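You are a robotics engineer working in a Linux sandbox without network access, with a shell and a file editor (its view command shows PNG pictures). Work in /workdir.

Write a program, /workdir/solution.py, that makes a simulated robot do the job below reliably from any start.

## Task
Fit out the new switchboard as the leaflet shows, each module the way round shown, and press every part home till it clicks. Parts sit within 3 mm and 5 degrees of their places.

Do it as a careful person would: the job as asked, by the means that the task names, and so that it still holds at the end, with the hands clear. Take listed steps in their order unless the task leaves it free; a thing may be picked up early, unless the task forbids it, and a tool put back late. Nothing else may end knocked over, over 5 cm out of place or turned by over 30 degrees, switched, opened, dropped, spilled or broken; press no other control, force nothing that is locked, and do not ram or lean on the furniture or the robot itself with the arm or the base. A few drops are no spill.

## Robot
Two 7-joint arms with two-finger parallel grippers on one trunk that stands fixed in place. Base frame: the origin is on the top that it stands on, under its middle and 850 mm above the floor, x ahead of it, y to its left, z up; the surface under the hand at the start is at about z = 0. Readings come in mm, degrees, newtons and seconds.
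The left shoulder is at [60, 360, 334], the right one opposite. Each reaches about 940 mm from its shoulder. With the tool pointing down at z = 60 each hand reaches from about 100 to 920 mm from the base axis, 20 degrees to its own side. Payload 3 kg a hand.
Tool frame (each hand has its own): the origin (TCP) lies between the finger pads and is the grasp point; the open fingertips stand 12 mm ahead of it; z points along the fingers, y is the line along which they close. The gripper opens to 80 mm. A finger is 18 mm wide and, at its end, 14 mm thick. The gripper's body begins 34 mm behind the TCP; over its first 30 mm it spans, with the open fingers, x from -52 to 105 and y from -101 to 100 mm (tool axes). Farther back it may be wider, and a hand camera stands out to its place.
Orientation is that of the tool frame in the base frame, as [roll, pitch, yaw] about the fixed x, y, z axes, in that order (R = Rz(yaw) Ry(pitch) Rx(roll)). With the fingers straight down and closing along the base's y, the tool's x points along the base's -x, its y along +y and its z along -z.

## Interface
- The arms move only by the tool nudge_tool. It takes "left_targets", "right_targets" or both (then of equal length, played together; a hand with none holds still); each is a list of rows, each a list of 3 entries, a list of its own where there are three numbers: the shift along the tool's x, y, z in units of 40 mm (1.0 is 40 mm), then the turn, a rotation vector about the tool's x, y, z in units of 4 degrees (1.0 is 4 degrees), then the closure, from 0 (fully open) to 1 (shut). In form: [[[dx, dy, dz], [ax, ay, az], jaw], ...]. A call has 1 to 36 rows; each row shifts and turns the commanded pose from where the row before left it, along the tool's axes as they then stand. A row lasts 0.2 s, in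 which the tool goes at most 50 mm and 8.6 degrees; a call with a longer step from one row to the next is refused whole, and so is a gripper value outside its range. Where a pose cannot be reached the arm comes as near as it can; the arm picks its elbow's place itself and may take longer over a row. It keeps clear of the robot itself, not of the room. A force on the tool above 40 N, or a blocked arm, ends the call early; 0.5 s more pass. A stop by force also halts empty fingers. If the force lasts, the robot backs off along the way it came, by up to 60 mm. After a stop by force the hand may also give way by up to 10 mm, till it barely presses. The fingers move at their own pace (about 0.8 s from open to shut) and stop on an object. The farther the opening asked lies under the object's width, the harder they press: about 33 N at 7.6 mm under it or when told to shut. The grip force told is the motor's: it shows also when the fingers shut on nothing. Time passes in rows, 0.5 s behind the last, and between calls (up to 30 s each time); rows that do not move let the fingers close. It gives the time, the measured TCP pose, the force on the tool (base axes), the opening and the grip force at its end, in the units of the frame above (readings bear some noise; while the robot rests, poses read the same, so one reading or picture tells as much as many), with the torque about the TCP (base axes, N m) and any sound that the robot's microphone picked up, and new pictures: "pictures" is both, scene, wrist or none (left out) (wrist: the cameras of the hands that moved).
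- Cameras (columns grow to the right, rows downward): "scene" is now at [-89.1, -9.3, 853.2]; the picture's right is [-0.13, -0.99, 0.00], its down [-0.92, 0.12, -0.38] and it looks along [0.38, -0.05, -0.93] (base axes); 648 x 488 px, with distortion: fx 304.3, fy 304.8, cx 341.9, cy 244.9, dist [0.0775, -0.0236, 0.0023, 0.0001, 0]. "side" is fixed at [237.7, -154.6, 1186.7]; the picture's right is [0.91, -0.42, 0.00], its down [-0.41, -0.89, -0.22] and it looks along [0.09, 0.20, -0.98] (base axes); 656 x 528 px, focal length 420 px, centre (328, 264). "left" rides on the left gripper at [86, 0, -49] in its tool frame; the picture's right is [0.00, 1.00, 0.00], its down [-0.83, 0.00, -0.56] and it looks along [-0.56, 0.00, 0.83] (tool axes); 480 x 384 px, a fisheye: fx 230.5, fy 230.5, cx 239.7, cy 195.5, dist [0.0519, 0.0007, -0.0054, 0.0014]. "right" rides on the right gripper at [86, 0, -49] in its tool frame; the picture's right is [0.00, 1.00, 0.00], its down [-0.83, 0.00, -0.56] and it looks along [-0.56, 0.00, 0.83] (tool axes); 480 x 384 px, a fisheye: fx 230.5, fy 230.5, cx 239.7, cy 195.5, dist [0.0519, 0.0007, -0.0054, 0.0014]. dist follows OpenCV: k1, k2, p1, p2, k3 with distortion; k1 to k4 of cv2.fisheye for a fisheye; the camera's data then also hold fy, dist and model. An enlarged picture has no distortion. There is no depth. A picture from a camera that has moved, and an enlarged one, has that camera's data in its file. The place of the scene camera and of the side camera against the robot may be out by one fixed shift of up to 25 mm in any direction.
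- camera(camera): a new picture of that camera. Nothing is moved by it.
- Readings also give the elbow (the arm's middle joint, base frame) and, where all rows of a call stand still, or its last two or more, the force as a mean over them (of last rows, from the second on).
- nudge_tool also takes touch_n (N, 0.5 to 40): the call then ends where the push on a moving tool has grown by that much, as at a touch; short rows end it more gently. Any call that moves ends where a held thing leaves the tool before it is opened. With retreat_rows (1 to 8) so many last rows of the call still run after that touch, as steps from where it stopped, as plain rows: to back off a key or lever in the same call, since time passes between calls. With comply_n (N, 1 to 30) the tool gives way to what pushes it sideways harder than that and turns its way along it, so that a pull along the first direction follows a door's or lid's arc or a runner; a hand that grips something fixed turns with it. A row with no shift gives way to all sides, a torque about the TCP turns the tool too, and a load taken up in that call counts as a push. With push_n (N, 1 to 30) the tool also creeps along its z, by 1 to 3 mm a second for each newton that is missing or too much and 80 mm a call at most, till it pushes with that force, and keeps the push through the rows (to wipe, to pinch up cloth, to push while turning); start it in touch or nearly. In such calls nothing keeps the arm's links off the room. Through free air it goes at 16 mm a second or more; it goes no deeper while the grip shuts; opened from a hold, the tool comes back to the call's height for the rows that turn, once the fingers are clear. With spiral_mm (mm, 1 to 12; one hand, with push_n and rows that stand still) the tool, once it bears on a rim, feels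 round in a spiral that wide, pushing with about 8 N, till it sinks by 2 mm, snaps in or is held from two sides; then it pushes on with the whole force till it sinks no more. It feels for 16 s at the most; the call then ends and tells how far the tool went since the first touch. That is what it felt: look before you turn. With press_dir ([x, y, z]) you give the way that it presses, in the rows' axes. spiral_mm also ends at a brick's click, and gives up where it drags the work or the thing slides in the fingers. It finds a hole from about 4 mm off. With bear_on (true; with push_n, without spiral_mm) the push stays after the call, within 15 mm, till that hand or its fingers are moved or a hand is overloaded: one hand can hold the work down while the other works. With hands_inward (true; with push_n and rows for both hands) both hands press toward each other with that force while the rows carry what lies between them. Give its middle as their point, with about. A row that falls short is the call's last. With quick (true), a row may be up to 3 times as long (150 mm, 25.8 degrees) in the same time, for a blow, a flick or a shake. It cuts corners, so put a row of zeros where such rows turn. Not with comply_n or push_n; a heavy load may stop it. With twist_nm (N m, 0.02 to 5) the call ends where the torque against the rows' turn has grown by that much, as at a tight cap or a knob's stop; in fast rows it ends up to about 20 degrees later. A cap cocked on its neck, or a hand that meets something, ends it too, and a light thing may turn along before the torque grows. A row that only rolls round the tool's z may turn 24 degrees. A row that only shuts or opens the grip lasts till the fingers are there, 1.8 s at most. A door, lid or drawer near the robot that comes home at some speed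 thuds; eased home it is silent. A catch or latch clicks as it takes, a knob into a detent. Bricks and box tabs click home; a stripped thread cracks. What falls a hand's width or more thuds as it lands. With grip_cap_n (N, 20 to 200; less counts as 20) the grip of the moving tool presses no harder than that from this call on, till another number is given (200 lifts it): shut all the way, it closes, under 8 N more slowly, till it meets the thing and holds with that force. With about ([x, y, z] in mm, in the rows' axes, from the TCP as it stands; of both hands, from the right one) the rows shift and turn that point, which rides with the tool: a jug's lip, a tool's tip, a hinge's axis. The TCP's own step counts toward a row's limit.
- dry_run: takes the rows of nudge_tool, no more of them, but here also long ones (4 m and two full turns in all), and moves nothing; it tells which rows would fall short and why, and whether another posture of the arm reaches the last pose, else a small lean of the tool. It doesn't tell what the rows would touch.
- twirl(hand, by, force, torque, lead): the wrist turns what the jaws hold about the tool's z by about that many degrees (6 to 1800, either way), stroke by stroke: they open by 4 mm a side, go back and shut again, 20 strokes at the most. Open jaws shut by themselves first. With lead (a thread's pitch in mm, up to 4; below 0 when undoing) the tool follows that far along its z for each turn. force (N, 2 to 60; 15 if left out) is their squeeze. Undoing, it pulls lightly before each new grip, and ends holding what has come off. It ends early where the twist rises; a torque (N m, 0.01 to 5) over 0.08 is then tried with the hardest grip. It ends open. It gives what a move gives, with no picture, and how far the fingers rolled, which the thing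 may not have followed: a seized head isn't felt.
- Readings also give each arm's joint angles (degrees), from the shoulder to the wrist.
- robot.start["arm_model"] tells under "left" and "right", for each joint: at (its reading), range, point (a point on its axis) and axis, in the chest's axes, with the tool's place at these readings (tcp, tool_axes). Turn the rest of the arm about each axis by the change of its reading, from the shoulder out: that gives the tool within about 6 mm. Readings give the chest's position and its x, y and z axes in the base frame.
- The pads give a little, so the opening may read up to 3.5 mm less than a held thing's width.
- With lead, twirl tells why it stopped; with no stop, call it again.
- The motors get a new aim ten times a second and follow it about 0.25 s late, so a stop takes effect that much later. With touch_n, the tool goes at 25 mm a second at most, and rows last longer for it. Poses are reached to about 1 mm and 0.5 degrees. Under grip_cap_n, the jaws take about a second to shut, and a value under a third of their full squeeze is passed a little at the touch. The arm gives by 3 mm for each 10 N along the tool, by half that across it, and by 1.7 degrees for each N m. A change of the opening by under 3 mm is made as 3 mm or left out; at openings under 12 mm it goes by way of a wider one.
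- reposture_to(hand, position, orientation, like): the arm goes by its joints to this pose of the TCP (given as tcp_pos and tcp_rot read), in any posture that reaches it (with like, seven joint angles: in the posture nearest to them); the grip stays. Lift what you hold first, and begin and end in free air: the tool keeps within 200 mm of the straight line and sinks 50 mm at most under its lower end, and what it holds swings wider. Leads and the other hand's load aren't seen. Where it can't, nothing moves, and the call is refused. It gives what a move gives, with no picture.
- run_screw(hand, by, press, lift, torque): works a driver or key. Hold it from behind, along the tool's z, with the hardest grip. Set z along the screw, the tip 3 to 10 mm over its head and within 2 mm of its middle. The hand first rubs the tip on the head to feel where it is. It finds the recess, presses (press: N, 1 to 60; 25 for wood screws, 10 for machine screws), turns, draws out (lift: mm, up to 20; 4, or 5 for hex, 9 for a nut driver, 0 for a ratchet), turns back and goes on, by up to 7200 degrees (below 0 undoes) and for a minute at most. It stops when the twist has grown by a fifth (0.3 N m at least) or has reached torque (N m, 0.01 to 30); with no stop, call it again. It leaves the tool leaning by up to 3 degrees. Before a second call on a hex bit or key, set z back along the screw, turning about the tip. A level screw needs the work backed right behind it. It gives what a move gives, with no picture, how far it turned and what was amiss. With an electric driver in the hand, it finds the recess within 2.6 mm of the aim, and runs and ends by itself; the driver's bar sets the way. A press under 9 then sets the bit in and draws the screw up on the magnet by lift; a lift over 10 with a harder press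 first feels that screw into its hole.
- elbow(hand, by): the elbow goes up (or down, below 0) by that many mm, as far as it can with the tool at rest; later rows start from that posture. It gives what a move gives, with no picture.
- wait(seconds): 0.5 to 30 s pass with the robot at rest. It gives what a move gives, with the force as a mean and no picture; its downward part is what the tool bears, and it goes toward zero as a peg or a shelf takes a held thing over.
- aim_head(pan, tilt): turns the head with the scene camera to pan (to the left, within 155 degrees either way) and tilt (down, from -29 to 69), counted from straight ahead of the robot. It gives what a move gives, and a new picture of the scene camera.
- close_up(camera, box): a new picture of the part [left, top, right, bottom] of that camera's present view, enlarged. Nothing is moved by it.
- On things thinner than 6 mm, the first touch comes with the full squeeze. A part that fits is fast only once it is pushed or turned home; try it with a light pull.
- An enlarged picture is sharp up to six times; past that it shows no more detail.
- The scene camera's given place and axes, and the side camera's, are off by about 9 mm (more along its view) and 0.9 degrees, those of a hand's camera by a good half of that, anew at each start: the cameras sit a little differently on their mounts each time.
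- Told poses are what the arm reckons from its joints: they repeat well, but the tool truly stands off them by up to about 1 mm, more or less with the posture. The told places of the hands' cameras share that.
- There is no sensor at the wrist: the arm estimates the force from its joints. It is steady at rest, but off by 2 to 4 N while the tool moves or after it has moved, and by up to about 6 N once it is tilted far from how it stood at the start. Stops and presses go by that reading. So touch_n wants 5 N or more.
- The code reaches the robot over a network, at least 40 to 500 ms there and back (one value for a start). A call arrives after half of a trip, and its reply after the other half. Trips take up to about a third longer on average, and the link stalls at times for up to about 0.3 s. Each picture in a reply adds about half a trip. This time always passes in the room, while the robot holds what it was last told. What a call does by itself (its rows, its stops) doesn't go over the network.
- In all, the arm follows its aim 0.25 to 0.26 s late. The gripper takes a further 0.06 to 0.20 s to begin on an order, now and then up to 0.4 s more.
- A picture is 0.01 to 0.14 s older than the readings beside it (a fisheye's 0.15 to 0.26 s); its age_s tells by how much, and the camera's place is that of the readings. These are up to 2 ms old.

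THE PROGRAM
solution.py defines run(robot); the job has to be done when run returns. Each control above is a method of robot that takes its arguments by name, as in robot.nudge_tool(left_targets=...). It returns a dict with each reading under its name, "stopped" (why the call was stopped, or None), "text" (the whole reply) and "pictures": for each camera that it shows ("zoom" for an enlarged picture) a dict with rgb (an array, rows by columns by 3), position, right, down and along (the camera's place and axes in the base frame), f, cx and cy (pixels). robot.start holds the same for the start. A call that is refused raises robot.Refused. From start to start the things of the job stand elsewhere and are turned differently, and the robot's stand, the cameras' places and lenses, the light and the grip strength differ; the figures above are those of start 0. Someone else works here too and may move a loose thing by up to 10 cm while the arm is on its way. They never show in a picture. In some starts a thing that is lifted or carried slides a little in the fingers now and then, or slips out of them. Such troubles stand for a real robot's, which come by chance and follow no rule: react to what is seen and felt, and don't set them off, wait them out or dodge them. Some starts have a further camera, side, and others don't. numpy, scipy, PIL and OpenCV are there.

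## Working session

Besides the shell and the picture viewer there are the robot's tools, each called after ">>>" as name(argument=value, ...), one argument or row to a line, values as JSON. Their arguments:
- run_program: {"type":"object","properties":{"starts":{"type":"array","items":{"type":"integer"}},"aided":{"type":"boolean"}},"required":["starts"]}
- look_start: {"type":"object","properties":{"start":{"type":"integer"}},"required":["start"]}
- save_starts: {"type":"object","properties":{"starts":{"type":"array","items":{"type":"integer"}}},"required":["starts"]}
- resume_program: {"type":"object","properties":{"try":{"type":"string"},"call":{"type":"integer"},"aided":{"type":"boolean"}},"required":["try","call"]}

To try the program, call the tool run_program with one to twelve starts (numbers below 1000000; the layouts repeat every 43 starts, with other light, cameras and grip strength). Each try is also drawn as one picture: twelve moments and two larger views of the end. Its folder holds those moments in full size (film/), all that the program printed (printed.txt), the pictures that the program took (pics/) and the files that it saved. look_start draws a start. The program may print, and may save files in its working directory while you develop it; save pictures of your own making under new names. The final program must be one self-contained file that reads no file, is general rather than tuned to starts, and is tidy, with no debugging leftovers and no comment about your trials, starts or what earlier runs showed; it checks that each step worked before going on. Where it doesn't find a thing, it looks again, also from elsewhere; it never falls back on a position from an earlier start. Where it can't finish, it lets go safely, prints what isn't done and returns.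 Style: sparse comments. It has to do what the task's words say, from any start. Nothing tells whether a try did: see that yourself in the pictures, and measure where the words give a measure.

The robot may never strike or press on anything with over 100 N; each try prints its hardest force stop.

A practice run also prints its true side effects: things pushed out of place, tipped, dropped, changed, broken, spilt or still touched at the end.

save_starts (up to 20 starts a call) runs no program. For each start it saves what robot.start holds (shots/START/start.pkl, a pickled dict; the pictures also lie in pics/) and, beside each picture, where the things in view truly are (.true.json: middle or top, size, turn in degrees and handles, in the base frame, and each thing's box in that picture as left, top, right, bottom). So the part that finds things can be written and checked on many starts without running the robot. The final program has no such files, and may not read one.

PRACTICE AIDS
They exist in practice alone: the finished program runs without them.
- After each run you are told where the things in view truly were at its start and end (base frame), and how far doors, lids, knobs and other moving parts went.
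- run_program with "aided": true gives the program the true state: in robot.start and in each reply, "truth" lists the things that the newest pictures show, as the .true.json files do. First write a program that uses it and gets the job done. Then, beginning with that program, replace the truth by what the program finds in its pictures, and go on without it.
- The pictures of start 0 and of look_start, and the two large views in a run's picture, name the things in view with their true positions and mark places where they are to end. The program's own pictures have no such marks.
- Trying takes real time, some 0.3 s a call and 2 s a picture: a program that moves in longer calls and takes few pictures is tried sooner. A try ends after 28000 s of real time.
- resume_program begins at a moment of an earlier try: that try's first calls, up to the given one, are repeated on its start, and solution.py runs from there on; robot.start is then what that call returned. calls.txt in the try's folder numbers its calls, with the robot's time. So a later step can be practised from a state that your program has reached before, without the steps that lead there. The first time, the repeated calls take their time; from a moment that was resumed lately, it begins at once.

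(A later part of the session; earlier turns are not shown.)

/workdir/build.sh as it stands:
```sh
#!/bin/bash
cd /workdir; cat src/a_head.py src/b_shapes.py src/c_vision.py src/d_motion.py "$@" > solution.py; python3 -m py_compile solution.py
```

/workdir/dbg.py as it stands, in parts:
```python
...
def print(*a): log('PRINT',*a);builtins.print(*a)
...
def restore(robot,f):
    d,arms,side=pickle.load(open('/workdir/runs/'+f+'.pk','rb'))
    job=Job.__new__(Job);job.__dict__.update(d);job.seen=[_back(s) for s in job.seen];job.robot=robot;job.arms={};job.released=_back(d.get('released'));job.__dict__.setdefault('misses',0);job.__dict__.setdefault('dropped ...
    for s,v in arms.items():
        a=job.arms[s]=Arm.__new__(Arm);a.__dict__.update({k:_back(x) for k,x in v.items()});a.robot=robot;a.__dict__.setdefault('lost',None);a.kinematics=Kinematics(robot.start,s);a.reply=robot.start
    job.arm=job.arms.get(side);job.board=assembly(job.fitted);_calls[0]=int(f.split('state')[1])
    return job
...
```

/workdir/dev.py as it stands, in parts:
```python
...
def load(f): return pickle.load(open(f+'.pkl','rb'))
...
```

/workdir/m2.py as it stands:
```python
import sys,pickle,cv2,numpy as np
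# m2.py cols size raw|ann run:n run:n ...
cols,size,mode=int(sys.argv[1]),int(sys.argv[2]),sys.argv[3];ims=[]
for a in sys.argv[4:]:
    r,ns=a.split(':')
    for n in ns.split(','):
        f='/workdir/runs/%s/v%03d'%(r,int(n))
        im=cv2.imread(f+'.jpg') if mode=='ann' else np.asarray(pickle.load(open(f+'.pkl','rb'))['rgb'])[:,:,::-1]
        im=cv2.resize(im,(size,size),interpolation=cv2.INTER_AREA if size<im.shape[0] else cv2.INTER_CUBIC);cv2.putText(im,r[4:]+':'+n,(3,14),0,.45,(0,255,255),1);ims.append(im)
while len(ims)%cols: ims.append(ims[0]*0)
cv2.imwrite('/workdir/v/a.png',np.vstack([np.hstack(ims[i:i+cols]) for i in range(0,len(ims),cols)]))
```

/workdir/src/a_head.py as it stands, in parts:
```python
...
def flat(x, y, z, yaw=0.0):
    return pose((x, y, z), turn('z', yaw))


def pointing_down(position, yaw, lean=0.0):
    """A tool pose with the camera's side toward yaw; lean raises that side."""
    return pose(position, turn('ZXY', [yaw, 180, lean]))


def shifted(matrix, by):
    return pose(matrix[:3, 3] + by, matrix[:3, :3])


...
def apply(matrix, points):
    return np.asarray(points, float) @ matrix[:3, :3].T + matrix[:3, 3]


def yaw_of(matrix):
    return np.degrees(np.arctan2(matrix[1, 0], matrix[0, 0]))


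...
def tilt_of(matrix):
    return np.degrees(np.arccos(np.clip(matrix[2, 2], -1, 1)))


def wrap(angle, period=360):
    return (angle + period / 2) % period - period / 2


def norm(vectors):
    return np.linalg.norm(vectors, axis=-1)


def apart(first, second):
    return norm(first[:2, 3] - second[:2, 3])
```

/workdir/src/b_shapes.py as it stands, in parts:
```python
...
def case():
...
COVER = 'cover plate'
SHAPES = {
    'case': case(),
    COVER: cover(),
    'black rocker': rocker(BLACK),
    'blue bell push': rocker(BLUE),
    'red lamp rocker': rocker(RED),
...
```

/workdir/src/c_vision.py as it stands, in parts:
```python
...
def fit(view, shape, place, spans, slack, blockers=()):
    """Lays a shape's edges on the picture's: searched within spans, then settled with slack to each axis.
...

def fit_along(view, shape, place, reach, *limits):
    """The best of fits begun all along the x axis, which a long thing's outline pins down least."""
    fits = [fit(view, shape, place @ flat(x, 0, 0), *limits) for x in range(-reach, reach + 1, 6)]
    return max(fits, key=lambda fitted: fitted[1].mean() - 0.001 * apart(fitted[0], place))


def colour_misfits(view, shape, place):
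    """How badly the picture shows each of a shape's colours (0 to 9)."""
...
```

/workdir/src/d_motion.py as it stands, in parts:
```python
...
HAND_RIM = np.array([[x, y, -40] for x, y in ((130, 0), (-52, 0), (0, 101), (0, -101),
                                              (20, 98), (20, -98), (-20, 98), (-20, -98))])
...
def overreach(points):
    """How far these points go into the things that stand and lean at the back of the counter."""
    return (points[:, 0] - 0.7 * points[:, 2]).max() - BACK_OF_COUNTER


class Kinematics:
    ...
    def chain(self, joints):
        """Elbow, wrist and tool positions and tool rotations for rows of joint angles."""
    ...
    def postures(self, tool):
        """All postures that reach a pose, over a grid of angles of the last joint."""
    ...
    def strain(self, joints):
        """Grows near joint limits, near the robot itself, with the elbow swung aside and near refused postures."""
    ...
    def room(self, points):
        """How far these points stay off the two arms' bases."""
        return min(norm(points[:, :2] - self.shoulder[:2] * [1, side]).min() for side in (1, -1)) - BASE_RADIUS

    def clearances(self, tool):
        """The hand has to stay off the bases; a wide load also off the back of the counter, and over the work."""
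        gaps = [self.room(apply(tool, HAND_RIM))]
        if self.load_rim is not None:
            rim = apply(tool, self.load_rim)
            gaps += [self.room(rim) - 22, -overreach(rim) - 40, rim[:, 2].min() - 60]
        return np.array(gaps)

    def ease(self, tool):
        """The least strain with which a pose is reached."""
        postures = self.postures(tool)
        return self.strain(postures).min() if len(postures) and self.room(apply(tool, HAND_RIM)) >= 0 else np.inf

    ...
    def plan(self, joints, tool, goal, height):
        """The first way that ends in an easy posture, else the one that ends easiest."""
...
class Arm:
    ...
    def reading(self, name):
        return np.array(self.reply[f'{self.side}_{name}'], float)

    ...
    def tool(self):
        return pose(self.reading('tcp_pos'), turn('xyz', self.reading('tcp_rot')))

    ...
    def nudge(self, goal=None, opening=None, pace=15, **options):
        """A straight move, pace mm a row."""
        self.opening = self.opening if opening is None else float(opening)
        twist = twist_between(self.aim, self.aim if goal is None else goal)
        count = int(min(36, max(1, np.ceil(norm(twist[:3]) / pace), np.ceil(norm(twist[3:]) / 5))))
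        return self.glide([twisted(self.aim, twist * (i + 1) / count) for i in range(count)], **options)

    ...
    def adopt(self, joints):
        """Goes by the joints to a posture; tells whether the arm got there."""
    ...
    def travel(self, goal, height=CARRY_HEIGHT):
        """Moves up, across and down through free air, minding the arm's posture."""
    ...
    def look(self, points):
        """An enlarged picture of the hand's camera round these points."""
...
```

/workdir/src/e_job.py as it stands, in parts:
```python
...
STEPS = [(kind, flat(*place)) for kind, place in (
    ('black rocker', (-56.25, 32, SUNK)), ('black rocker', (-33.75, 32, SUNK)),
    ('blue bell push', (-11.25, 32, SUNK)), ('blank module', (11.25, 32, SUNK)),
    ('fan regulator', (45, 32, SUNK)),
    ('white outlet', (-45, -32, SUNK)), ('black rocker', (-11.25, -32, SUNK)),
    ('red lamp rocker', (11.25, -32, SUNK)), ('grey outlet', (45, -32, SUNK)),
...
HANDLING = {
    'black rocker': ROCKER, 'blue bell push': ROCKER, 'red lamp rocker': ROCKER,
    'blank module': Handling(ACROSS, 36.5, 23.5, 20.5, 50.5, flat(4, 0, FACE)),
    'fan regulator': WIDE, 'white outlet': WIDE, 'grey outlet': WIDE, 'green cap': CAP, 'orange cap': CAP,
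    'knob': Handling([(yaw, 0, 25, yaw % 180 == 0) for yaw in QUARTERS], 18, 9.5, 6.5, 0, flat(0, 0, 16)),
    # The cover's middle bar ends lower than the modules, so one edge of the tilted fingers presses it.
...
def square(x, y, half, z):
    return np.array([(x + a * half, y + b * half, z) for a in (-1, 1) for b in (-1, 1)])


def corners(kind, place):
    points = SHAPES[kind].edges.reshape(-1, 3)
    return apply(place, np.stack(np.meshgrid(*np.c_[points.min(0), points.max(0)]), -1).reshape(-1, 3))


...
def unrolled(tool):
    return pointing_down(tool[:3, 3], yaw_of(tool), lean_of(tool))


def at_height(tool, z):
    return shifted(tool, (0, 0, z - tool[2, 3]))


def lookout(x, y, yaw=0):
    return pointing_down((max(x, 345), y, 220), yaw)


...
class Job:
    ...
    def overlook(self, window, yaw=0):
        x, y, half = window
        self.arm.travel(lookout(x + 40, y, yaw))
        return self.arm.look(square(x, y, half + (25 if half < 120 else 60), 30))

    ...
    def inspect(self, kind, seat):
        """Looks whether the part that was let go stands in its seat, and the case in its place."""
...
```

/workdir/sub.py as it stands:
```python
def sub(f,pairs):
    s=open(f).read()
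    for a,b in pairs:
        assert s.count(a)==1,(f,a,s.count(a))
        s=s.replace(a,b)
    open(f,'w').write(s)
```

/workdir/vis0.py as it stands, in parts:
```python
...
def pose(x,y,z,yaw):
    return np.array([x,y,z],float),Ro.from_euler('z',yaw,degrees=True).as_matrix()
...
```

```bash
cd /workdir && for f in runs/0[2-4]*/log.txt; do awk -v f=$(basename $(dirname $f)) '/=====/{k=$0} /slipped/{print f, k}' $f; done | sed 's/ t .*//' | tr '\n' ';' ; echo; for d in $(grep -l "slipped" runs/*_start1/log.txt runs/*_start10/log.txt); do echo $d; sed -n '/===== cover/,/===== knob/p' $d | cut -c1-160 | head -24; done; cat p30.py p31.py | head -80
```

```text
027_start20 ===== blue bell push;032_start1 ===== cover plate;033_start1 ===== white outlet;033_start10 ===== cover plate;036_start8 ===== black rocker;036_start8 ===== blue bell push;037_start3 ===== green cap 0;037_start3 ===== green cap 0;040_start45 ===== blue bell push;040_start50 ===== red lamp rocker;040_start54 ===== blue bell push;040_start54 ===== grey outlet;040_start54 ===== knob;040_start59 ===== blue bell push;040_start62 ===== black rocker;040_start62 ===== grey outlet;040_start62 ===== orange cap;040_start67 ===== black rocker;041_start50 ===== red lamp rocker;041_start50 ===== red lamp rocker;042_start46 ===== fan regulator;042_start46 ===== white outlet;042_start46 ===== red lamp rocker;042_start51 ===== blue bell push;042_start51 ===== blank module;042_start51 ===== grey outlet;042_start55 ===== fan regulator;042_start55 ===== white outlet;042_start55 ===== red lamp rocker;042_start60 ===== blank module;042_start60 ===== fan regulator;042_start60 ===== red lamp rocker;042_start63 ===== black rocker;042_start63 ===== blue bell push;042_start63 ===== fan regulator;043_start91 ===== fan regulator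;
runs/032_start1/log.txt
===== cover plate t 717.3 call 437
[v035] [v036] [v037] calib [ -0.01   0.59  -7.52  -0.03   0.41   0.26 272.22   0.87 -18.63] [0.64, 0.67, 0.62] 0.22637420337808012
[v038] REFUSED [-12.  -9.  16. 171. 159.  -3. -74.] [ 268. -391.  100.]
[v039] close cover plate [ 251.78 -345.47   16.  ] 98.4 sup 0.89 ev 96 cost 116 hold 180
  lower end [ 0.28 -0.01  0.2 ] [-1.  -0.7  0. ]
  gripped 16.6 39.3
   ! 488 [ 333. -400.  133.] w 0.0 [] stopped (right hand): the held thing left the tool; the commanded pose is now the measured one
PRINT install: the part slipped out of the fingers
[v040] [v041] [v042] [v043] [v044] [v045] [v046] [v047] [v048] [v049] PRINT install: no cover plate is to be seen within reach
[v050] [v051] close cover plate [ 337.52 -367.11   16.  ] 105.9 sup 0.33 ev -13 cost 103 hold 180
[v052] [v053] [v054] close cover plate [ 337.66 -367.1    16.  ] 105.9 sup 0.33 ev -13 cost 103 hold 180
[v055] [v056] [v057] [v058] [v059] PRINT install: no cover plate is to be seen within reach
[v060] [v061] [v062] [v063] [v064] [v065] [v066] close cover plate [ 337.53 -367.11   16.  ] -74.1 sup 0.33 ev -13 cost 103 hold 180
[v067] [v068] [v069] PRINT install: no cover plate is to be seen within reach
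[v070] [v071] [v072] [v073] [v074] [v075] [v076] close cover plate [ 337.42 -367.07   16.  ] 105.9 sup 0.33 ev -13 cost 103 hold 180
[v077] [v078] [v079] PRINT install: no cover plate is to be seen within reach
[v080] [v081] [v082] [v083] [v084] [v085] [v086] close cover plate [ 337.73 -367.09   16.  ] 105.9 sup 0.33 ev -13 cost 103 hold 180
[v087] [v088] [v089] PRINT install: no cover plate is to be seen within reach
[v090] [v091] [v092] [v093] [v094] [v095] close cover plate [ 337.72 -366.92   16.  ] 105.8 sup 0.34 ev -12 cost 103 hold 180
[v096] [v097] [v098] close cover plate [ 337.54 -367.09   16.  ] 105.9 sup 0.33 ev -13 cost 103 hold 180
PRINT install: no cover plate is to be seen within reach
PRINT Not fitted: cover plate, knob, green cap, orange cap
END calls 1025
runs/033_start1/log.txt
runs/033_start10/log.txt
===== cover plate t 694.0 call 444
[v035] [v036] [v037] calib [  2.78   1.61  12.23   0.39  -0.11  -0.11 252.5    9.7  145.38] [0.53, 0.59, 0.57] 0.36162365968177035
[v038] [v039] close cover plate [ 283.5  -382.48   16.19] 97.4 sup 0.89 ev 87 cost 69 hold 180
  lower end [-0.03  0.43 -0.19] [-1.2  0.4 -0.5]
  gripped 16.9 37.1
REFUSED [ -8.  -9.   1. 166. 161.  -7. -86.] [ 289. -427.  116.]
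REFUSED [ -4.  -9.   3. 168. 147.  -7. -66.] [ 289. -427.  116.]
   ! 500 [ 313. -434.  130.] w 0.0 [] stopped (right hand): the held thing left the tool; the commanded pose is now the measured one
PRINT install: the part slipped out of the fingers
[v040] [v041] close cover plate [ 311.48 -392.47   11.98] 99.5 sup 0.90 ev 90 cost 64 hold 180
  lower end [-0.06  0.25 -0.46] [-0.3  0.2 -0.5]
  gripped 16.9 37.0
  -- over t 879.8 call 540
[v042] held [-0.27  0.09 -0.28 -0.18 -0.01  0.11] 0.81 0.81
case [ 0.08  0.43 -0.03] 0.61
  lower end [-0.04  0.01 -0.1 ] [-0.7  0.2 -1.4]
  reached 9.7 of 9.8
  -- placed t 886.8 call 546
[v043] inspect [ 0.28 -0.31  1.73 -0.2   0.18  0.42] 0.84
  lower end [0.4  0.03 3.69] [-0.4 -1.4  2.8]
   ! 556 [248.   3.  60.] w 0.0 ['heard: snap'] None
  press 1.7/3 1.5/7 1.5/9 1.4/12 1.2/19 0.4/24 CLICK
===== knob t 900.0 call 558
from sub import sub
sub('src/b_shapes.py',[("""TRAY_FLOOR = 4
RESTING_HEIGHT = {'case': 0, 'cover plate': 16}
SMALL_PARTS = [kind for kind in SHAPES if kind not in RESTING_HEIGHT]
""","""SMALL_PARTS = [kind for kind in SHAPES if kind not in ('case', 'cover plate')]
# A part stands on the tray or on its rest, or else on the bare counter.
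LEVELS = {'cover plate': (16, 0), **dict.fromkeys(SMALL_PARTS, (4, 0))}
""")])
sub('src/c_vision.py',[("""def recognise(view, shapes, window):
    \"\"\"The parts of these shapes that stand in a window of the counter.\"\"\"
    sightings, kept = [], []
    for kind, shape in shapes.items():
        base = flat(0, 0, RESTING_HEIGHT.get(kind, TRAY_FLOOR))
        wide = shape.radius > 70
        sightings += [judge(view, kind, shape, place, 4 if wide else 2.5)
                      for place in likely_places(view, shape, base, window, 2 if wide else 7)]
    for sighting in sorted(sightings, key=lambda sighting: -sighting.evidence):
        gap = 100 if shapes[sighting.kind].radius > 70 else 20
""","""def recognise(view, kinds, window):
    \"\"\"The parts of these kinds that stand in a window of the counter.\"\"\"
    sightings, kept = [], []
    for kind in kinds:
        span, count = (2.5, 7 if window[2] > 60 else 4) if kind in SMALL_PARTS else (4, 2)
        sightings += [judge(view, kind, SHAPES[kind], place, span) for level in LEVELS[kind]
                      for place in likely_places(view, SHAPES[kind], flat(0, 0, level), window, count)]
    for sighting in sorted(sightings, key=lambda sighting: -sighting.evidence):
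        gap = 20 if sighting.kind in SMALL_PARTS else 100
""")])
sub('src/d_motion.py',[("""    def nudge(self, goal=None, opening=None, pace=15, **options):
        \"\"\"A straight move, pace mm a row; gives why it was stopped, if it was.\"\"\"
        goal = self.aim if goal is None else goal
        self.opening = self.opening if opening is None else opening
        twist = twist_between(self.aim, goal)
        count = int(min(36, max(1, np.ceil(norm(twist[:3]) / pace), np.ceil(norm(twist[3:]) / 5))))
        rows = [[Rotation.from_rotvec(-twist[3:] * i / count, degrees=True).apply(twist[:3] / count / 40).tolist(),
                 (twist[3:] / count / 4).tolist(), 1 - self.opening / 80] for i in range(count)]
        return self.take_in(self.robot.nudge_tool(**{f'{self.side}_targets': rows}, **options), goal)
""","""    def glide(self, stations, **options):
        \"\"\"Moves through a row of poses; gives why it was stopped, if it was.\"\"\"
        twists = map(twist_between, [self.aim, *stations], stations)
        rows = [[(twist[:3] / 40).tolist(), (twist[3:] / 4).tolist(), 1 - self.opening / 80] for twist in twists]
        return self.take_in(self.robot.nudge_tool(**{f'{self.side}_targets': rows}, **options), stations[-1])

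    def nudge(self, goal=None, opening=None, pace=15, **options):
        \"\"\"A straight move, pace mm a row.\"\"\"
        self.opening = self.opening if opening is None else float(opening)
        twist = twist_between(self.aim, self.aim if goal is None else goal)
        count = int(min(36, max(1, np.ceil(norm(twist[:3]) / pace), np.ceil(norm(twist[3:]) / 5))))
        return self.glide([twisted(self.aim, twist * (i + 1) / count) for i in range(count)], **options)

    def rub(self, radius):
        \"\"\"Moves level in a widening spiral, and back to its middle.\"\"\"
        return self.glide([*(shifted(self.aim, turn('z', 30 * i)[:, 0] * radius * i / 35) for i in range(1, 36)), self.aim])
"""),
("""        self.held, self.clicked = None, False
""","""        self.held, self.lost, self.clicked = None, None, False
"""),
("""            self.held = None
            raise Trouble('the part slipped""","""            self.held, self.lost = None, self.held
            raise Trouble('the part slipped""")])
sub('src/e_job.py',[
("""           'small': [(305, y, 100) for y in (150, 300, 450, 0, 580, -150)]}""",
"""           'tray': [(305, y, 100) for y in (300, 150, 450, 0, 580, -150)]}"""),
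("""        self.released, self.misses = None, 0

    def use""","""        self.released, self.misses = None, 0
        self.last_known = 300

    def use"""),
("recognise(view, {kind: SHAPES[kind] for kind in kinds}, window)","recognise(view, kinds, window)"),
("""    def find_case(self):
""","""    def search(self, kind, window, yaw):
        \"\"\"Looks for a part that is missing; for a small one, enlarged patch by patch.\"\"\"
        view = self.overlook(window, yaw)
        if kind not in SMALL_PARTS:
            self.note(view, [kind], window)
            return
        for x in 170, 270, 370:
            for y in window[1] - 50, window[1] + 50:
                self.note(self.arm.look(square(x, y, 75, 20)), SMALL_PARTS, (x, y, 55), CLEAR)
```

```bash
cd /workdir && cat > t66.py <<'EOF'
from dev import *
exec(open('src/d_motion.py').read())
log=lambda *a:None
exec(open('src/e_job.py').read())
start=pickle.load(open('shots/0/start.pkl','rb'));K=Kinematics(start,'right');E=SHAPES[COVER].edges.reshape(-1,3)
rng=np.random.default_rng(int(sys.argv[1]));way=HANDLING[COVER];seat=flat(0,0,36)
for n in range(int(sys.argv[2])):
    cov=flat(rng.uniform(250,355),rng.uniform(-450,-260),16,rng.uniform(-112,-72));cs=flat(rng.uniform(215,275),rng.uniform(-125,60),0,rng.uniform(-180,180))
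    K.load_rim=None;opts=[]
    for yaw,slide,_,rank in way.grips:
        hold=pointing_down((slide,0,way.height),yaw);tool=cov@hold
        opts.append((K.ease(tool)+K.ease(shifted(tool,(0,0,28)))+K.ease(cs@seat@hold)+10*max(0,overreach(apply(tool,HAND_RIM)))+500*rank+.3*abs(wrap(yaw_of(tool))),hold))
    c,hold=min(opts,key=lambda o:o[0]);tool=shifted(cov@hold,(0,0,46));P=K.postures(tool);q=P[K.strain(P).argmin()]
    goal=cs@seat@flat(0,0,24)@hold
    t=time.time();K.load_rim=apply(np.linalg.inv(hold),SHAPES[COVER].edges[:,0]);ps=K.plan(q,tool,goal,150)
    out=[n,cov[:2,3].round(),round(yaw_of(cov)),cs[:2,3].round(),round(yaw_of(cs)),'hold',hold[0,3],round(yaw_of(hold)),'yaws',round(yaw_of(tool)),round(yaw_of(goal)),'clr',K.clearances(tool).round()]
    if not ps: print(*out,'NO WAY',flush=True);continue
    Q=np.vstack([np.linspace(a,b,12) for a,b in zip([q,*ps],ps)]);el,wr,tip,R=K.chain(Q);X=np.vstack([apply(pose(t_,r)@np.linalg.inv(hold),E) for t_,r in zip(tip,R)])
    print(*out,len(ps),'room %.0f over %.0f zmin %.0f mast %.0f'%(K.room(X),overreach(X),X[:,2].min(),norm(X[:,:2]).min()),'t %.1f'%(time.time()-t),flush=True)
EOF
(timeout 500 python3 t66.py 1 30 > o1.txt 2>&1 &) ; timeout 500 python3 t66.py 2 30 > o2.txt 2>&1; sleep 5; cat o1.txt o2.txt
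```

```text
0 [ 304. -269.] -106 [272. -67.] -28 hold 45.0 180 yaws 74 152 clr [42. 17. 27.  2.] 14 room 37 over -54 zmin 60 mast 147 t 1.9
1 [ 337. -372.] -90 [217.  14.] 14 hold 45.0 180 yaws 90 -166 clr [82. 78. 21.  2.] 8 room 95 over -61 zmin 60 mast 102 t 0.8
2 [ 285. -300.] -100 [ 242. -100.] -35 hold 45.0 180 yaws 80 145 clr [17. 12. 56.  2.] 6 room 34 over -76 zmin 60 mast 140 t 0.6
3 [ 271. -400.] -82 [232. -35.] 173 hold 45.0 180 yaws 98 -7 clr [41.  5. 72.  2.] 13 room 17 over -112 zmin 60 mast 94 t 1.5
4 [ 351. -312.] -90 [232. -95.] 169 hold 45.0 180 yaws 90 -11 clr [89. 92.  7.  2.] 7 room 67 over -47 zmin 60 mast 130 t 0.4
5 [ 304. -428.] -87 [262. -12.] 150 hold 45.0 180 yaws 93 -30 clr [76. 41. 48.  2.] 12 room 56 over -77 zmin 60 mast 100 t 2.5
6 [ 254. -350.] -94 [219.  -6.] 127 hold -45.0 0 yaws -94 127 clr [ 5. -6. 97.  2.] 6 room 15 over -103 zmin 60 mast 89 t 4.3
7 [ 312. -401.] -78 [246. -30.] 91 hold 45.0 180 yaws 102 -89 clr [81. 40. 25.  2.] 10 room 60 over -65 zmin 60 mast 98 t 1.6
8 [ 266. -294.] -85 [262. -90.] 109 hold 45.0 180 yaws 95 -71 clr [ 9. 12. 83.  2.] 9 room 34 over -103 zmin 60 mast 155 t 0.5
9 [ 270. -435.] -78 [267.  37.] -10 hold 45.0 180 yaws 102 170 clr [68. -9. 66.  2.] 10 room 13 over -84 zmin 60 mast 141 t 0.9
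10 [ 279. -449.] -86 [258.  30.] -79 hold 45.0 180 yaws 94 101 clr [71. 13. 72.  2.] 10 room 28 over -112 zmin 60 mast 177 t 4.7
11 [ 273. -329.] -80 [273. -97.] -6 hold 45.0 180 yaws 100 174 clr [20. 16. 67.  2.] 10 room 38 over -81 zmin 60 mast 146 t 1.8
12 [ 344. -370.] -88 [216.  -0.] 151 hold 45.0 180 yaws 92 -29 clr [89. 85. 11.  2.] 9 room 57 over -51 zmin 60 mast 80 t 0.4
13 [ 337. -282.] -86 [230.  17.] -104 hold 45.0 180 yaws 94 76 clr [80. 83. 13.  2.] 12 room 105 over -53 zmin 60 mast 143 t 2.2
14 [ 337. -438.] -79 [225. -56.] -66 hold 45.0 180 yaws 101 114 clr [121.  59.   1.   2.] 7 room 70 over -41 zmin 60 mast 111 t 0.6
15 [ 323. -416.] -96 [215. -76.] -28 hold 45.0 180 yaws 84 152 clr [76. 68. 24.  2.] 7 room 69 over -64 zmin 60 mast 110 t 0.7
16 [ 261. -330.] -97 [259.  -4.] -25 hold -45.0 0 yaws -97 -25 clr [25. -3. 85.  2.] 10 room 19 over -82 zmin 60 mast 129 t 1.1
17 [ 341. -330.] -80 [236. -24.] -109 hold 45.0 180 yaws 100 71 clr [89. 83. -2.  2.] 6 room 74 over -38 zmin 60 mast 149 t 0.6
18 [ 355. -404.] -102 [219. -77.] 95 hold 45.0 180 yaws 78 -85 clr [ 97.  98. -17.   2.] 12 room 89 over -23 zmin 60 mast 131 t 1.6
19 [ 323. -426.] -97 [240.  -2.] -16 hold 45.0 180 yaws 83 164 clr [80. 70. 22.  2.] 10 room 84 over -62 zmin 60 mast 114 t 0.8
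20 [ 312. -290.] -83 [237. -42.] -48 hold 45.0 180 yaws 97 132 clr [56. 59. 34.  2.] 11 room 79 over -74 zmin 60 mast 103 t 1.7
21 [ 262. -411.] -101 [234. -67.] 28 hold 45.0 180 yaws 79 -152 clr [15.  9. 78.  2.] 11 room 31 over -106 zmin 60 mast 108 t 2.1
22 [ 352. -303.] -80 [261. -15.] 150 hold 45.0 180 yaws 100 -30 clr [ 99.  99. -11.   2.] 9 room 87 over -29 zmin 60 mast 129 t 0.6
23 [ 322. -355.] -109 [244. -86.] -132 hold 45.0 180 yaws 71 48 clr [50. 48.  4.  2.] 7 room 56 over -44 zmin 60 mast 159 t 0.4
24 [ 303. -301.] -100 [261. -28.] -126 hold 45.0 180 yaws 80 54 clr [35. 30. 37.  2.] 6 room 51 over -75 zmin 60 mast 149 t 0.6
25 [ 351. -374.] -100 [ 266. -102.] 84 hold 45.0 180 yaws 80 -96 clr [ 87.  90. -12.   2.] 8 room 27 over -28 zmin 60 mast 199 t 0.5
26 [ 270. -375.] -103 [265. -53.] 171 hold 45.0 180 yaws 77 -9 clr [ 7.  9. 66.  2.] 12 room 23 over -75 zmin 60 mast 159 t 1.5
27 [ 316. -318.] -91 [234. -52.] 159 hold 45.0 180 yaws 89 -21 clr [53. 56. 40.  2.] 12 room 41 over -75 zmin 60 mast 122 t 1.4
28 [ 271. -262.] -82 [237.  -6.] -43 hold 45.0 180 yaws 98 137 clr [23. 24. 72.  2.] 11 room 46 over -103 zmin 60 mast 104 t 1.7
29 [ 290. -354.] -111 [245.  55.] -77 hold 45.0 180 yaws 69 103 clr [16. 13. 33.  2.] 10 room 35 over -64 zmin 60 mast 175 t 0.7
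0 [ 277. -393.] -79 [221. -14.] 82 hold 45.0 180 yaws 101 -98 clr [46.  9. 62.  2.] 11 room 22 over -102 zmin 60 mast 83 t 1.8
1 [ 270. -440.] -101 [254. -21.] -126 hold 45.0 180 yaws 79 54 clr [37. 22. 69.  2.] 7 room 28 over -92 zmin 60 mast 138 t 0.4
2 [ 295. -323.] -95 [253.  54.] 66 hold 45.0 180 yaws 85 -114 clr [30. 32. 53.  2.] 8 room 54 over -85 zmin 60 mast 125 t 0.8
3 [ 291. -414.] -98 [246.  40.] 99 hold 45.0 180 yaws 82 -81 clr [45. 38. 52.  2.] 11 room 52 over -92 zmin 60 mast 94 t 2.1
4 [ 283. -274.] -93 [ 257. -105.] -142 hold 45.0 180 yaws 87 38 clr [24. 19. 69.  2.] 6 room 41 over -82 zmin 60 mast 162 t 0.5
5 [ 271. -282.] -85 [266.  -6.] -34 hold 45.0 180 yaws 95 146 clr [16. 19. 77.  2.] 9 room 41 over -72 zmin 60 mast 129 t 0.7
6 [ 304. -337.] -78 [241.  40.] 41 hold 45.0 180 yaws 102 -139 clr [55. 44. 32.  2.] 9 room 66 over -72 zmin 60 mast 111 t 0.9
7 [ 337. -355.] -84 [235. -28.] -102 hold 45.0 180 yaws 96 78 clr [83. 77. 11.  2.] 6 room 66 over -51 zmin 60 mast 156 t 0.4
8 [ 261. -443.] -84 [242.  41.] 121 hold 45.0 180 yaws 96 -59 clr [57. -8. 86.  2.] 12 room 3 over -109 zmin 60 mast 89 t 1.7
9 [ 290. -265.] -88 [261. -50.] -109 hold 45.0 180 yaws 92 71 clr [36. 34. 65.  2.] 6 room 56 over -101 zmin 60 mast 183 t 0.6
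10 [ 268. -416.] -88 [ 222. -121.] 120 hold 45.0 180 yaws 92 -60 clr [38.  7. 86.  2.] 12 room 20 over -123 zmin 60 mast 94 t 4.7
11 [ 260. -364.] -92 [252. -32.] 157 hold 45.0 180 yaws 88 -23 clr [ 4.  1. 93.  2.] 12 room 23 over -76 zmin 60 mast 134 t 1.6
12 [ 329. -341.] -87 [245.  53.] -98 hold 45.0 180 yaws 93 82 clr [71. 70. 24.  2.] 9 room 86 over -64 zmin 60 mast 159 t 0.8
13 [ 322. -345.] -110 [233.  47.] 102 hold 45.0 180 yaws 70 -78 clr [47. 42.  2.  2.] 9 room 62 over -42 zmin 60 mast 134 t 0.8
14 [ 251. -394.] -112 [ 265. -105.] -159 hold -45.0 0 yaws -112 -159 clr [11. -9. 71.  2.] 5 room 12 over -78 zmin 60 mast 150 t 4.6
15 [ 353. -365.] -99 [218. -53.] -48 hold 45.0 180 yaws 81 132 clr [ 88.  91. -12.   2.] 6 room 90 over -28 zmin 60 mast 90 t 0.4
16 [ 305. -449.] -106 [228. -44.] -71 hold 45.0 180 yaws 74 109 clr [66. 61. 26.  2.] 8 room 48 over -66 zmin 60 mast 125 t 0.5
17 [ 314. -396.] -76 [ 273. -114.] -105 hold 45.0 180 yaws 104 75 clr [85. 39. 19.  2.] 6 room 61 over -59 zmin 60 mast 216 t 0.3
18 [ 309. -304.] -109 [226. -41.] 61 hold 45.0 180 yaws 71 -119 clr [37. 19. 17.  2.] 9 room 40 over -57 zmin 60 mast 108 t 0.6
19 [ 345. -285.] -80 [218.  56.] 41 hold 45.0 180 yaws 100 -139 clr [92. 94. -4.  2.] 8 room 100 over -36 zmin 60 mast 93 t 0.7
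20 [ 259. -402.] -87 [238. -42.] 110 hold 45.0 180 yaws 93 -70 clr [24. -2. 94.  2.] 12 room 20 over -119 zmin 60 mast 93 t 1.6
21 [ 337. -346.] -80 [239.  55.] 38 hold 45.0 180 yaws 100 -142 clr [85. 76.  4.  2.] 9 room 98 over -44 zmin 60 mast 115 t 0.8
22 [ 352. -442.] -77 [249.   7.] -111 hold 45.0 180 yaws 103 69 clr [138.  69. -17.   2.] 12 room 30 over -23 zmin 57 mast 154 t 2.6
23 [ 308. -395.] -108 [215.  43.] 62 hold 45.0 180 yaws 72 -118 clr [44. 48. 20.  2.] 10 room 70 over -60 zmin 60 mast 87 t 1.2
24 [ 272. -401.] -93 [ 264. -103.] 168 hold 45.0 180 yaws 87 -12 clr [26. 15. 80.  2.] 8 room 37 over -85 zmin 60 mast 165 t 0.5
25 [ 349. -404.] -86 [237.   4.] -149 hold 45.0 180 yaws 94 31 clr [106.  87.   2.   2.] 12 room 104 over -42 zmin 60 mast 103 t 2.4
26 [ 299. -338.] -87 [257.  40.] -93 hold 45.0 180 yaws 93 87 clr [42. 41. 53.  2.] 11 room 37 over -74 zmin 60 mast 178 t 4.2
27 [ 266. -376.] -89 [273.   6.] 86 hold 45.0 180 yaws 91 -94 clr [15.  7. 91.  2.] 10 room 29 over -94 zmin 60 mast 176 t 0.7
28 [ 352. -399.] -102 [240. -70.] 54 hold 45.0 180 yaws 78 -126 clr [ 94.  95. -15.   2.] 9 room 48 over -25 zmin 60 mast 141 t 0.6
29 [ 350. -421.] -91 [256. -34.] 149 hold 45.0 180 yaws 89 -31 clr [108.  92.   6.   2.] 11 room 93 over -46 zmin 60 mast 127 t 1.4
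```

```bash
cd /workdir && python3 t64.py '0[34]*' | awk '{print $1,$3,$8}' | sort -k3 -n | head -12
```

```text
043_start93 113 95
033_start18 174 99
033_start17 99 101
032_start20 152 104
033_start20 153 104
043_start90 122 106
043_start88 110 108
040_start54 114 112
043_start99 201 116
043_start96 91 117
046_start30 138 117
033_start10 159 118
```

View /workdir/start0/pics/000_side.png

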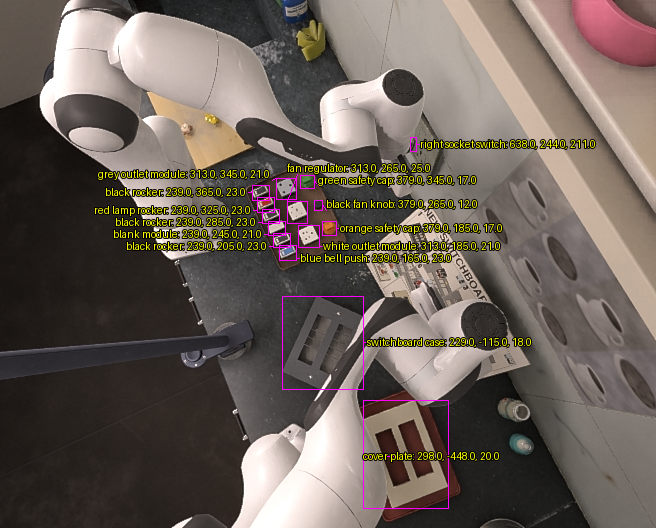

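```bash
cd /workdir && cat > ed19.py <<'EOF'
from sub import sub
sub('src/c_vision.py',[
('''def fit_along(view, shape, place, reach, *limits):
    """The best of fits begun all along the x axis, which a long thing's outline pins down least."""
    fits = [fit(view, shape, place @ flat(x, 0, 0), *limits) for x in range(-reach, reach + 1, 6)]
    return max(fits, key=lambda fitted: fitted[1].mean() - 0.001 * apart(fitted[0], place))


''','')])
EOF
python3 ed19.py; cat > p40.py <<'EOF'
def _run(robot):
    job=restore(robot,'046_start35/state525');arm=job.arm;x,y=job.case[:2,3]
    log('case',job.case[:3,3],yaw_of(job.case))
    arm.nudge(unrolled(at_height(arm.tool,95)),opening=80)
    for w in (x,y,130),(300,-230,130):
        job.overlook(w,0)
    arm.travel(lookout(x-60,y));arm.look(corners(COVER,job.case@flat(0,0,44)))
    arm.travel(pointing_down((x-20,y,170),0));arm.look(square(x,y,140,44))
    arm.travel(shifted(job.case@flat(-20,0,44)@job.released.hold,(0,0,46)));arm.look(corners(COVER,job.case@flat(-20,0,44)))
EOF
./build.sh src/e_job.py dbg.py p40.py
```

```text
(no output)
```

>>> resume_program(
  try="046_start35",
  call=525,
)

```text
start 35: the program ran to its end; ended at 970 s after 20 calls; force stops 0; side effects: none; picture: runs/047_start35/film.png
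truly, at the start (base frame, mm): switchboard case middle [232.0, -94.0, 18.0], turned 98.0 degrees; black rocker middle [239.0, 327.0, 23.0], turned -90.0 degrees; black rocker middle [238.0, 407.0, 23.0], turned -90.0 degrees; blue bell push middle [239.0, 207.0, 23.0], turned -90.0 degrees; blank module middle [239.0, 287.0, 21.0], turned -90.0 degrees; fan regulator middle [320.0, 320.0, 25.0], turned 163.0 degrees; white outlet module middle [313.0, 227.0, 21.0], turned -90.0 degrees; black rocker middle [239.0, 247.0, 23.0], turned -90.0 degrees; red lamp rocker middle [238.0, 367.0, 23.0], turned -90.0 degrees; grey outlet module middle [312.0, 387.0, 21.0], turned -90.0 degrees; black fan knob middle [379.0, 308.0, 12.0], turned -90.0 degrees; green safety cap middle [378.0, 388.0, 17.0], turned -90.0 degrees; cover plate middle [283.0, -402.0, 20.0], turned -90.0 degrees; orange safety cap middle [379.0, 228.0, 17.0], turned -90.0 degrees; sink light switch middle [638.0, 350.0, 268.0], turned to -7.0 degrees (shut -7.0, open 7.0); right socket switch middle [638.0, 294.0, 211.0], turned to -7.0 degrees (shut -7.0, open 7.0)
truly, at the end (base frame, mm): switchboard case middle [234.0, -97.0, 18.0], turned 98.0 degrees; black rocker middle [267.0, -103.0, 31.0], turned 98.0 degrees; black rocker middle [207.0, -135.0, 31.0], turned 98.0 degrees; blue bell push middle [203.0, -113.0, 31.0], turned 99.0 degrees; blank module middle [201.0, -90.0, 29.0], turned 98.0 degrees; fan regulator middle [195.0, -57.0, 33.0], turned 98.0 degrees; white outlet module middle [272.0, -137.0, 30.0], turned 99.0 degrees; black rocker middle [210.0, -157.0, 31.0], turned 99.0 degrees; red lamp rocker middle [264.0, -81.0, 32.0], turned 98.0 degrees; grey outlet module middle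 [259.0, -48.0, 29.0], turned 98.0 degrees; black fan knob middle [379.0, 308.0, 12.0], turned -90.0 degrees; green safety cap middle [378.0, 388.0, 17.0], turned -90.0 degrees; cover plate middle [234.0, -96.0, 48.0], turned 99.0 degrees; orange safety cap middle [379.0, 228.0, 17.0], turned -90.0 degrees; ceiling light switch middle [638.0, 374.0, 265.0], turned to 7.0 degrees (shut -7.0, open 7.0); switchboard leaflet middle [546.0, -81.0, 133.0], turned -91.0 degrees
truly, parts that move: sink light switch turns from -7 (shut) to 7 (open) degrees: -7 at the start, -7 to -7 on the way, -7 at the end; right socket switch turns from -7 (shut) to 7 (open) degrees: -7 at the start, -7 to -7 on the way, -7 at the end; left socket switch turns from -7 (shut) to 7 (open) degrees: -7 at the start, -7 to -7 on the way, -7 at the end; ceiling light switch turns from -7 (shut) to 7 (open) degrees: 7 at the start, 7 to 7 on the way, 7 at the end
```

```bash
cd /workdir && cat runs/047_start35/log.txt; python3 m2.py 3 480 raw 047_start35:1,2,3,4,5
```

```text
case [232.27 -96.25   0.  ] 98.12167015786143
[v001] [v002] [v003] [v004] [v005] END calls 545
```

View /workdir/v/a.png

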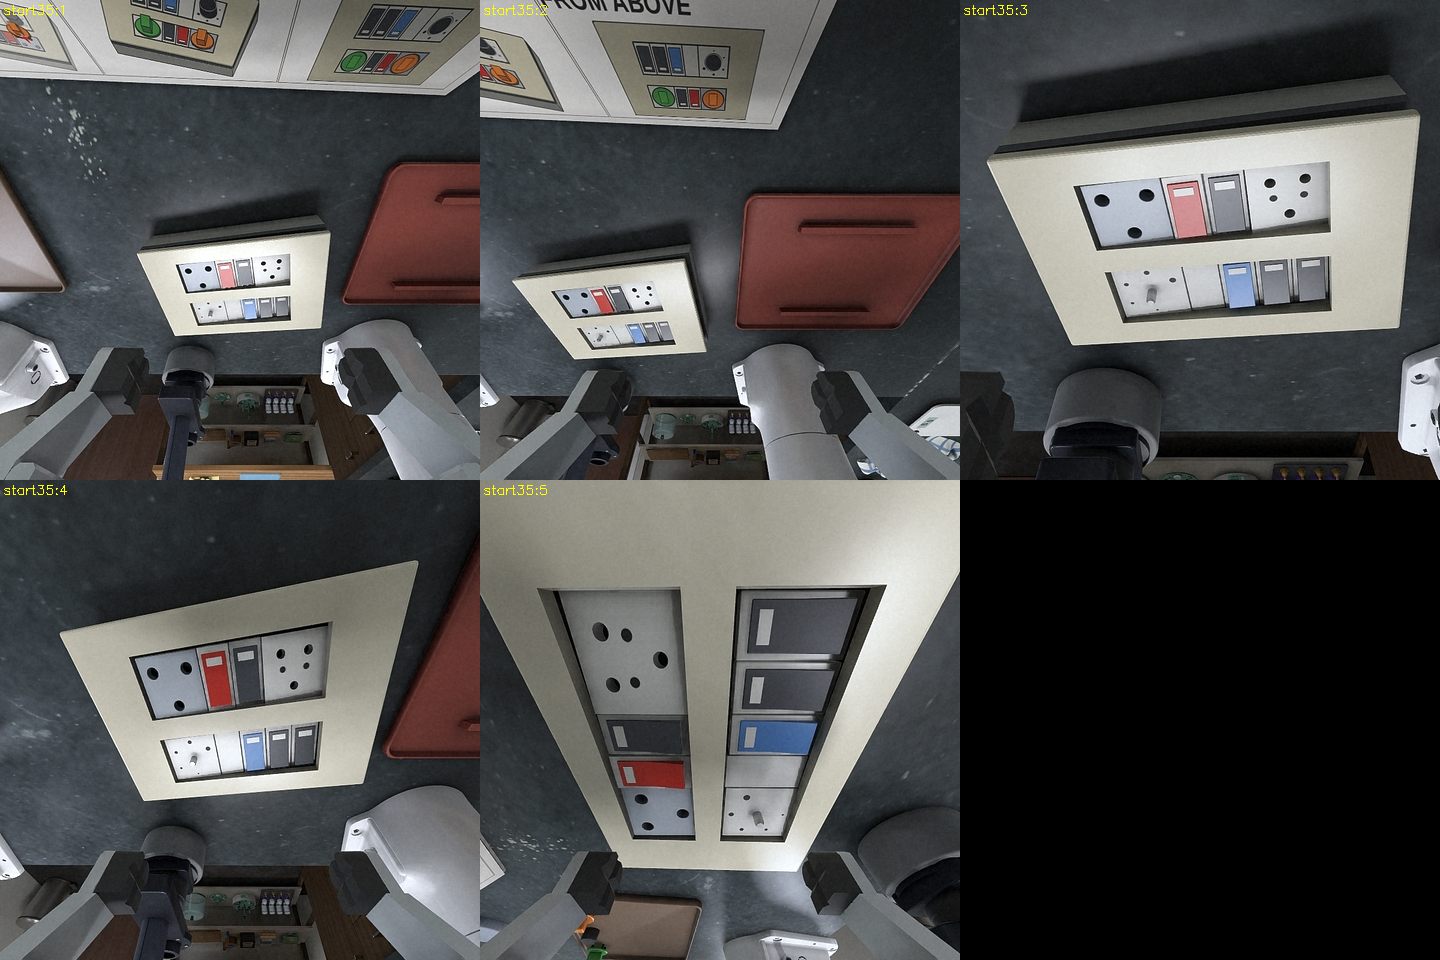

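```bash
cd /workdir && ls runs/046_start35 | grep -v '^v\|^state' ; sed -n 492,528p runs/046_start35/calls.txt | cut -c1-170; ls runs/047_start35 runs/047_start35/film; head -5 runs/047_start35/calls.txt | cut -c1-200
```

```text
adopt.txt
calls.txt
film.png
joints.txt
log.txt
printed.txt
solution.py
492 874.0 s reposture_to
493 875.6 s reposture_to
494 877.4 s reposture_to
495 878.9 s reposture_to
496 879.3 s close_up
497 884.2 s nudge_tool
498 885.3 s nudge_tool
499 887.5 s nudge_tool
500 889.6 s nudge_tool
501 890.9 s nudge_tool
502 893.6 s nudge_tool
503 897.0 s reposture_to
504 903.0 s reposture_to
505 904.2 s reposture_to
506 915.6 s reposture_to
507 917.5 s reposture_to
508 920.0 s reposture_to
509 922.4 s reposture_to
510 924.5 s reposture_to
511 924.9 s close_up
512 926.8 s nudge_tool
513 927.2 s close_up
514 929.0 s nudge_tool
515 930.5 s nudge_tool
516 932.0 s nudge_tool
517 933.8 s nudge_tool
518 935.6 s nudge_tool
519 936.0 s close_up
520 938.2 s nudge_tool
521 940.5 s reposture_to
522 941.9 s reposture_to
523 943.4 s nudge_tool
524 945.0 s nudge_tool
525 946.1 s nudge_tool
526 954.2 s nudge_tool
527 955.2 s nudge_tool
528 963.3 s nudge_tool
runs/047_start35:
adopt.txt
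calls.txt
film
film.png
joints.txt
log.txt
pics
printed.txt
solution.py
v001.jpg
v001.pkl
v002.jpg
v002.pkl
v003.jpg
v003.pkl
v004.jpg
v004.pkl
v005.jpg
v005.pkl

runs/047_start35/film:
00_0s.png
01_38s.png
02_84s.png
03_125s.png
04_175s.png
05_246s.png
06_306s.png
07_426s.png
08_587s.png
09_726s.png
10_852s.png
11_970s.png
1 2.2 s reposture_to
2 4.0 s reposture_to
3 5.7 s reposture_to
4 7.2 s reposture_to
5 10.1 s reposture_to
```

```bash
cd /workdir && cat > p40.py <<'EOF'
def _run(robot):
    job=restore(robot,'046_start35/state525');arm=job.arm;x,y=job.case[:2,3]
    log('case',job.case[:3,3],yaw_of(job.case))
    job.inspect(*STEPS[9])
    arm.nudge(unrolled(at_height(arm.tool,95)),opening=80)
    for w in (x,y,130),(300,-230,130):
        job.overlook(w,0)
    arm.travel(lookout(x-60,y));arm.look(corners(COVER,job.case@flat(0,0,44)))
    arm.travel(pointing_down((x-20,y,170),0));arm.look(square(x,y,140,44))
    arm.travel(shifted(job.case@flat(10,0,44)@job.released.hold,(0,0,46)));arm.look(corners(COVER,job.case@flat(10,0,44)))
EOF
./build.sh src/e_job.py dbg.py p40.py
```

```text
(no output)
```

>>> resume_program(
  try="046_start35",
  call=518,
)

```text
start 35: the program ran to its end; ended at 958 s after 19 calls; force stops 0; side effects: none; picture: runs/048_start35/film.png
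truly, at the start (base frame, mm): switchboard case middle [232.0, -94.0, 18.0], turned 98.0 degrees; black rocker middle [239.0, 327.0, 23.0], turned -90.0 degrees; black rocker middle [238.0, 407.0, 23.0], turned -90.0 degrees; blue bell push middle [239.0, 207.0, 23.0], turned -90.0 degrees; blank module middle [239.0, 287.0, 21.0], turned -90.0 degrees; fan regulator middle [320.0, 320.0, 25.0], turned 163.0 degrees; white outlet module middle [313.0, 227.0, 21.0], turned -90.0 degrees; black rocker middle [239.0, 247.0, 23.0], turned -90.0 degrees; red lamp rocker middle [238.0, 367.0, 23.0], turned -90.0 degrees; grey outlet module middle [312.0, 387.0, 21.0], turned -90.0 degrees; black fan knob middle [379.0, 308.0, 12.0], turned -90.0 degrees; green safety cap middle [378.0, 388.0, 17.0], turned -90.0 degrees; cover plate middle [283.0, -402.0, 20.0], turned -90.0 degrees; orange safety cap middle [379.0, 228.0, 17.0], turned -90.0 degrees; sink light switch middle [638.0, 350.0, 268.0], turned to -7.0 degrees (shut -7.0, open 7.0); right socket switch middle [638.0, 294.0, 211.0], turned to -7.0 degrees (shut -7.0, open 7.0)
truly, at the end (base frame, mm): switchboard case middle [233.0, -97.0, 18.0], turned 98.0 degrees; black rocker middle [266.0, -103.0, 31.0], turned 98.0 degrees; black rocker middle [206.0, -135.0, 31.0], turned 98.0 degrees; blue bell push middle [202.0, -112.0, 31.0], turned 98.0 degrees; blank module middle [200.0, -90.0, 29.0], turned 98.0 degrees; fan regulator middle [195.0, -57.0, 33.0], turned 98.0 degrees; white outlet module middle [271.0, -137.0, 30.0], turned 98.0 degrees; black rocker middle [209.0, -157.0, 31.0], turned 98.0 degrees; red lamp rocker middle [262.0, -81.0, 32.0], turned 98.0 degrees; grey outlet module middle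 [258.0, -47.0, 29.0], turned 98.0 degrees; black fan knob middle [379.0, 308.0, 12.0], turned -90.0 degrees; green safety cap middle [378.0, 388.0, 17.0], turned -90.0 degrees; cover plate middle [230.0, -81.0, 49.0], turned 98.0 degrees; orange safety cap middle [379.0, 228.0, 17.0], turned -90.0 degrees; ceiling light switch middle [638.0, 374.0, 265.0], turned to 7.0 degrees (shut -7.0, open 7.0); switchboard leaflet middle [546.0, -81.0, 133.0], turned -91.0 degrees
truly, parts that move: sink light switch turns from -7 (shut) to 7 (open) degrees: -7 at the start, -7 to -7 on the way, -7 at the end; right socket switch turns from -7 (shut) to 7 (open) degrees: -7 at the start, -7 to -7 on the way, -7 at the end; left socket switch turns from -7 (shut) to 7 (open) degrees: -7 at the start, -7 to -7 on the way, -7 at the end; ceiling light switch turns from -7 (shut) to 7 (open) degrees: 7 at the start, 7 to 7 on the way, 7 at the end
```

```bash
cd /workdir && grep -n "^(50[3-9]\|^(51[0-7]" runs/046_start35/adopt.txt | cut -c1-30,170-260 ; cat > p40.py <<'EOF'
def _run(robot):
    job=restore(robot,'046_start35/state517');arm=job.arm
    rows=[eval(l) for l in open('/workdir/runs/046_start35/adopt.txt')]
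    def tell():
        r=robot.camera(camera='right');cv2.imwrite('c%d.jpg'%_calls[0],np.asarray(r['pictures']['right']['rgb'])[:,:,::-1])
        t=[t for t in r['truth'] if t['name']==COVER]
        E=apply(arm.tool@np.linalg.inv(arm.held.hold),SHAPES[COVER].edges[:,0])
        log(arm.tool[:3,3].round(),round(yaw_of(arm.tool)),round(tilt_of(arm.tool)),'room %.0f'%arm.kinematics.room(E),'F',arm.reading('wrist_force'),t and apply(np.linalg.inv(arm.tool),t[0]['centre']))
    tell()
    for n,h,q0,like,q1,s in rows:
        if 504<n<=517 and q1:
            arm.adopt(np.array(like));tell()
EOF
./build.sh src/e_job.py dbg.py p40.py
```

```text
224:(505, 'right', [-57.3, 13.20.973559576864105, -90.0], [-64.6, 8.1, 48.5, 154.5, 163.2, -20.9, -90.7], None)
225:(506, 'right', [-64.6, 8.1-7.282803942685732, -84.0], None, 'it found no way there; nothing moved')
226:(507, 'right', [-64.6, 8.1.943513122501358, -64.0], None, 'it found no way there; nothing moved')
227:(508, 'right', [-64.6, 8.1.611214266469105, -88.0], [-84.4, 10.7, 69.3, 148.1, 159.4, -29.7, -87.3], None)
228:(509, 'right', [-84.4, 10..274533611458978, -90.0], [-80.9, 10.9, 65.6, 145.5, 160.6, -31.4, -89.0], None)
229:(510, 'right', [-80.9, 10., 2.3950238531593016, -92.0], None, 'it found no way there; nothing moved')
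230:(511, 'right', [-80.9, 10..4328450086039055, -70.0], None, 'it found no way there; nothing moved')
231:(512, 'right', [-80.9, 10.-16.110797562548683, -90.0], None, 'it found no way there; nothing moved')
232:(513, 'right', [-80.9, 10. -24.9897710699869, -90.0], [-113.3, 15.3, 114.5, 156.9, 142.9, -26.3, -81.9], None)
233:(514, 'right', [-113.3, 15, -24.655047509689723, -114.0], [-101.8, 14.8, 132.7, 160.3, 147.3, -23.8, -112.5], None)
234:(515, 'right', [-101.8, 148, -25.32668156855013, -150.0], [-47.5, 15.4, 106.4, 154.3, 142.1, -27.1, -140.6], None)
235:(516, 'right', [-47.5, 15. -29.38153001896238, -180.0], [-2.2, 17.4, 74.2, 141.8, 142.5, -30.0, -175.5], None)
236:(517, 'right', [-2.2, 17.476683843671816, -184.0], [32.1, 26.5, 37.7, 135.1, 144.3, -27.6, -178.8], None)
```

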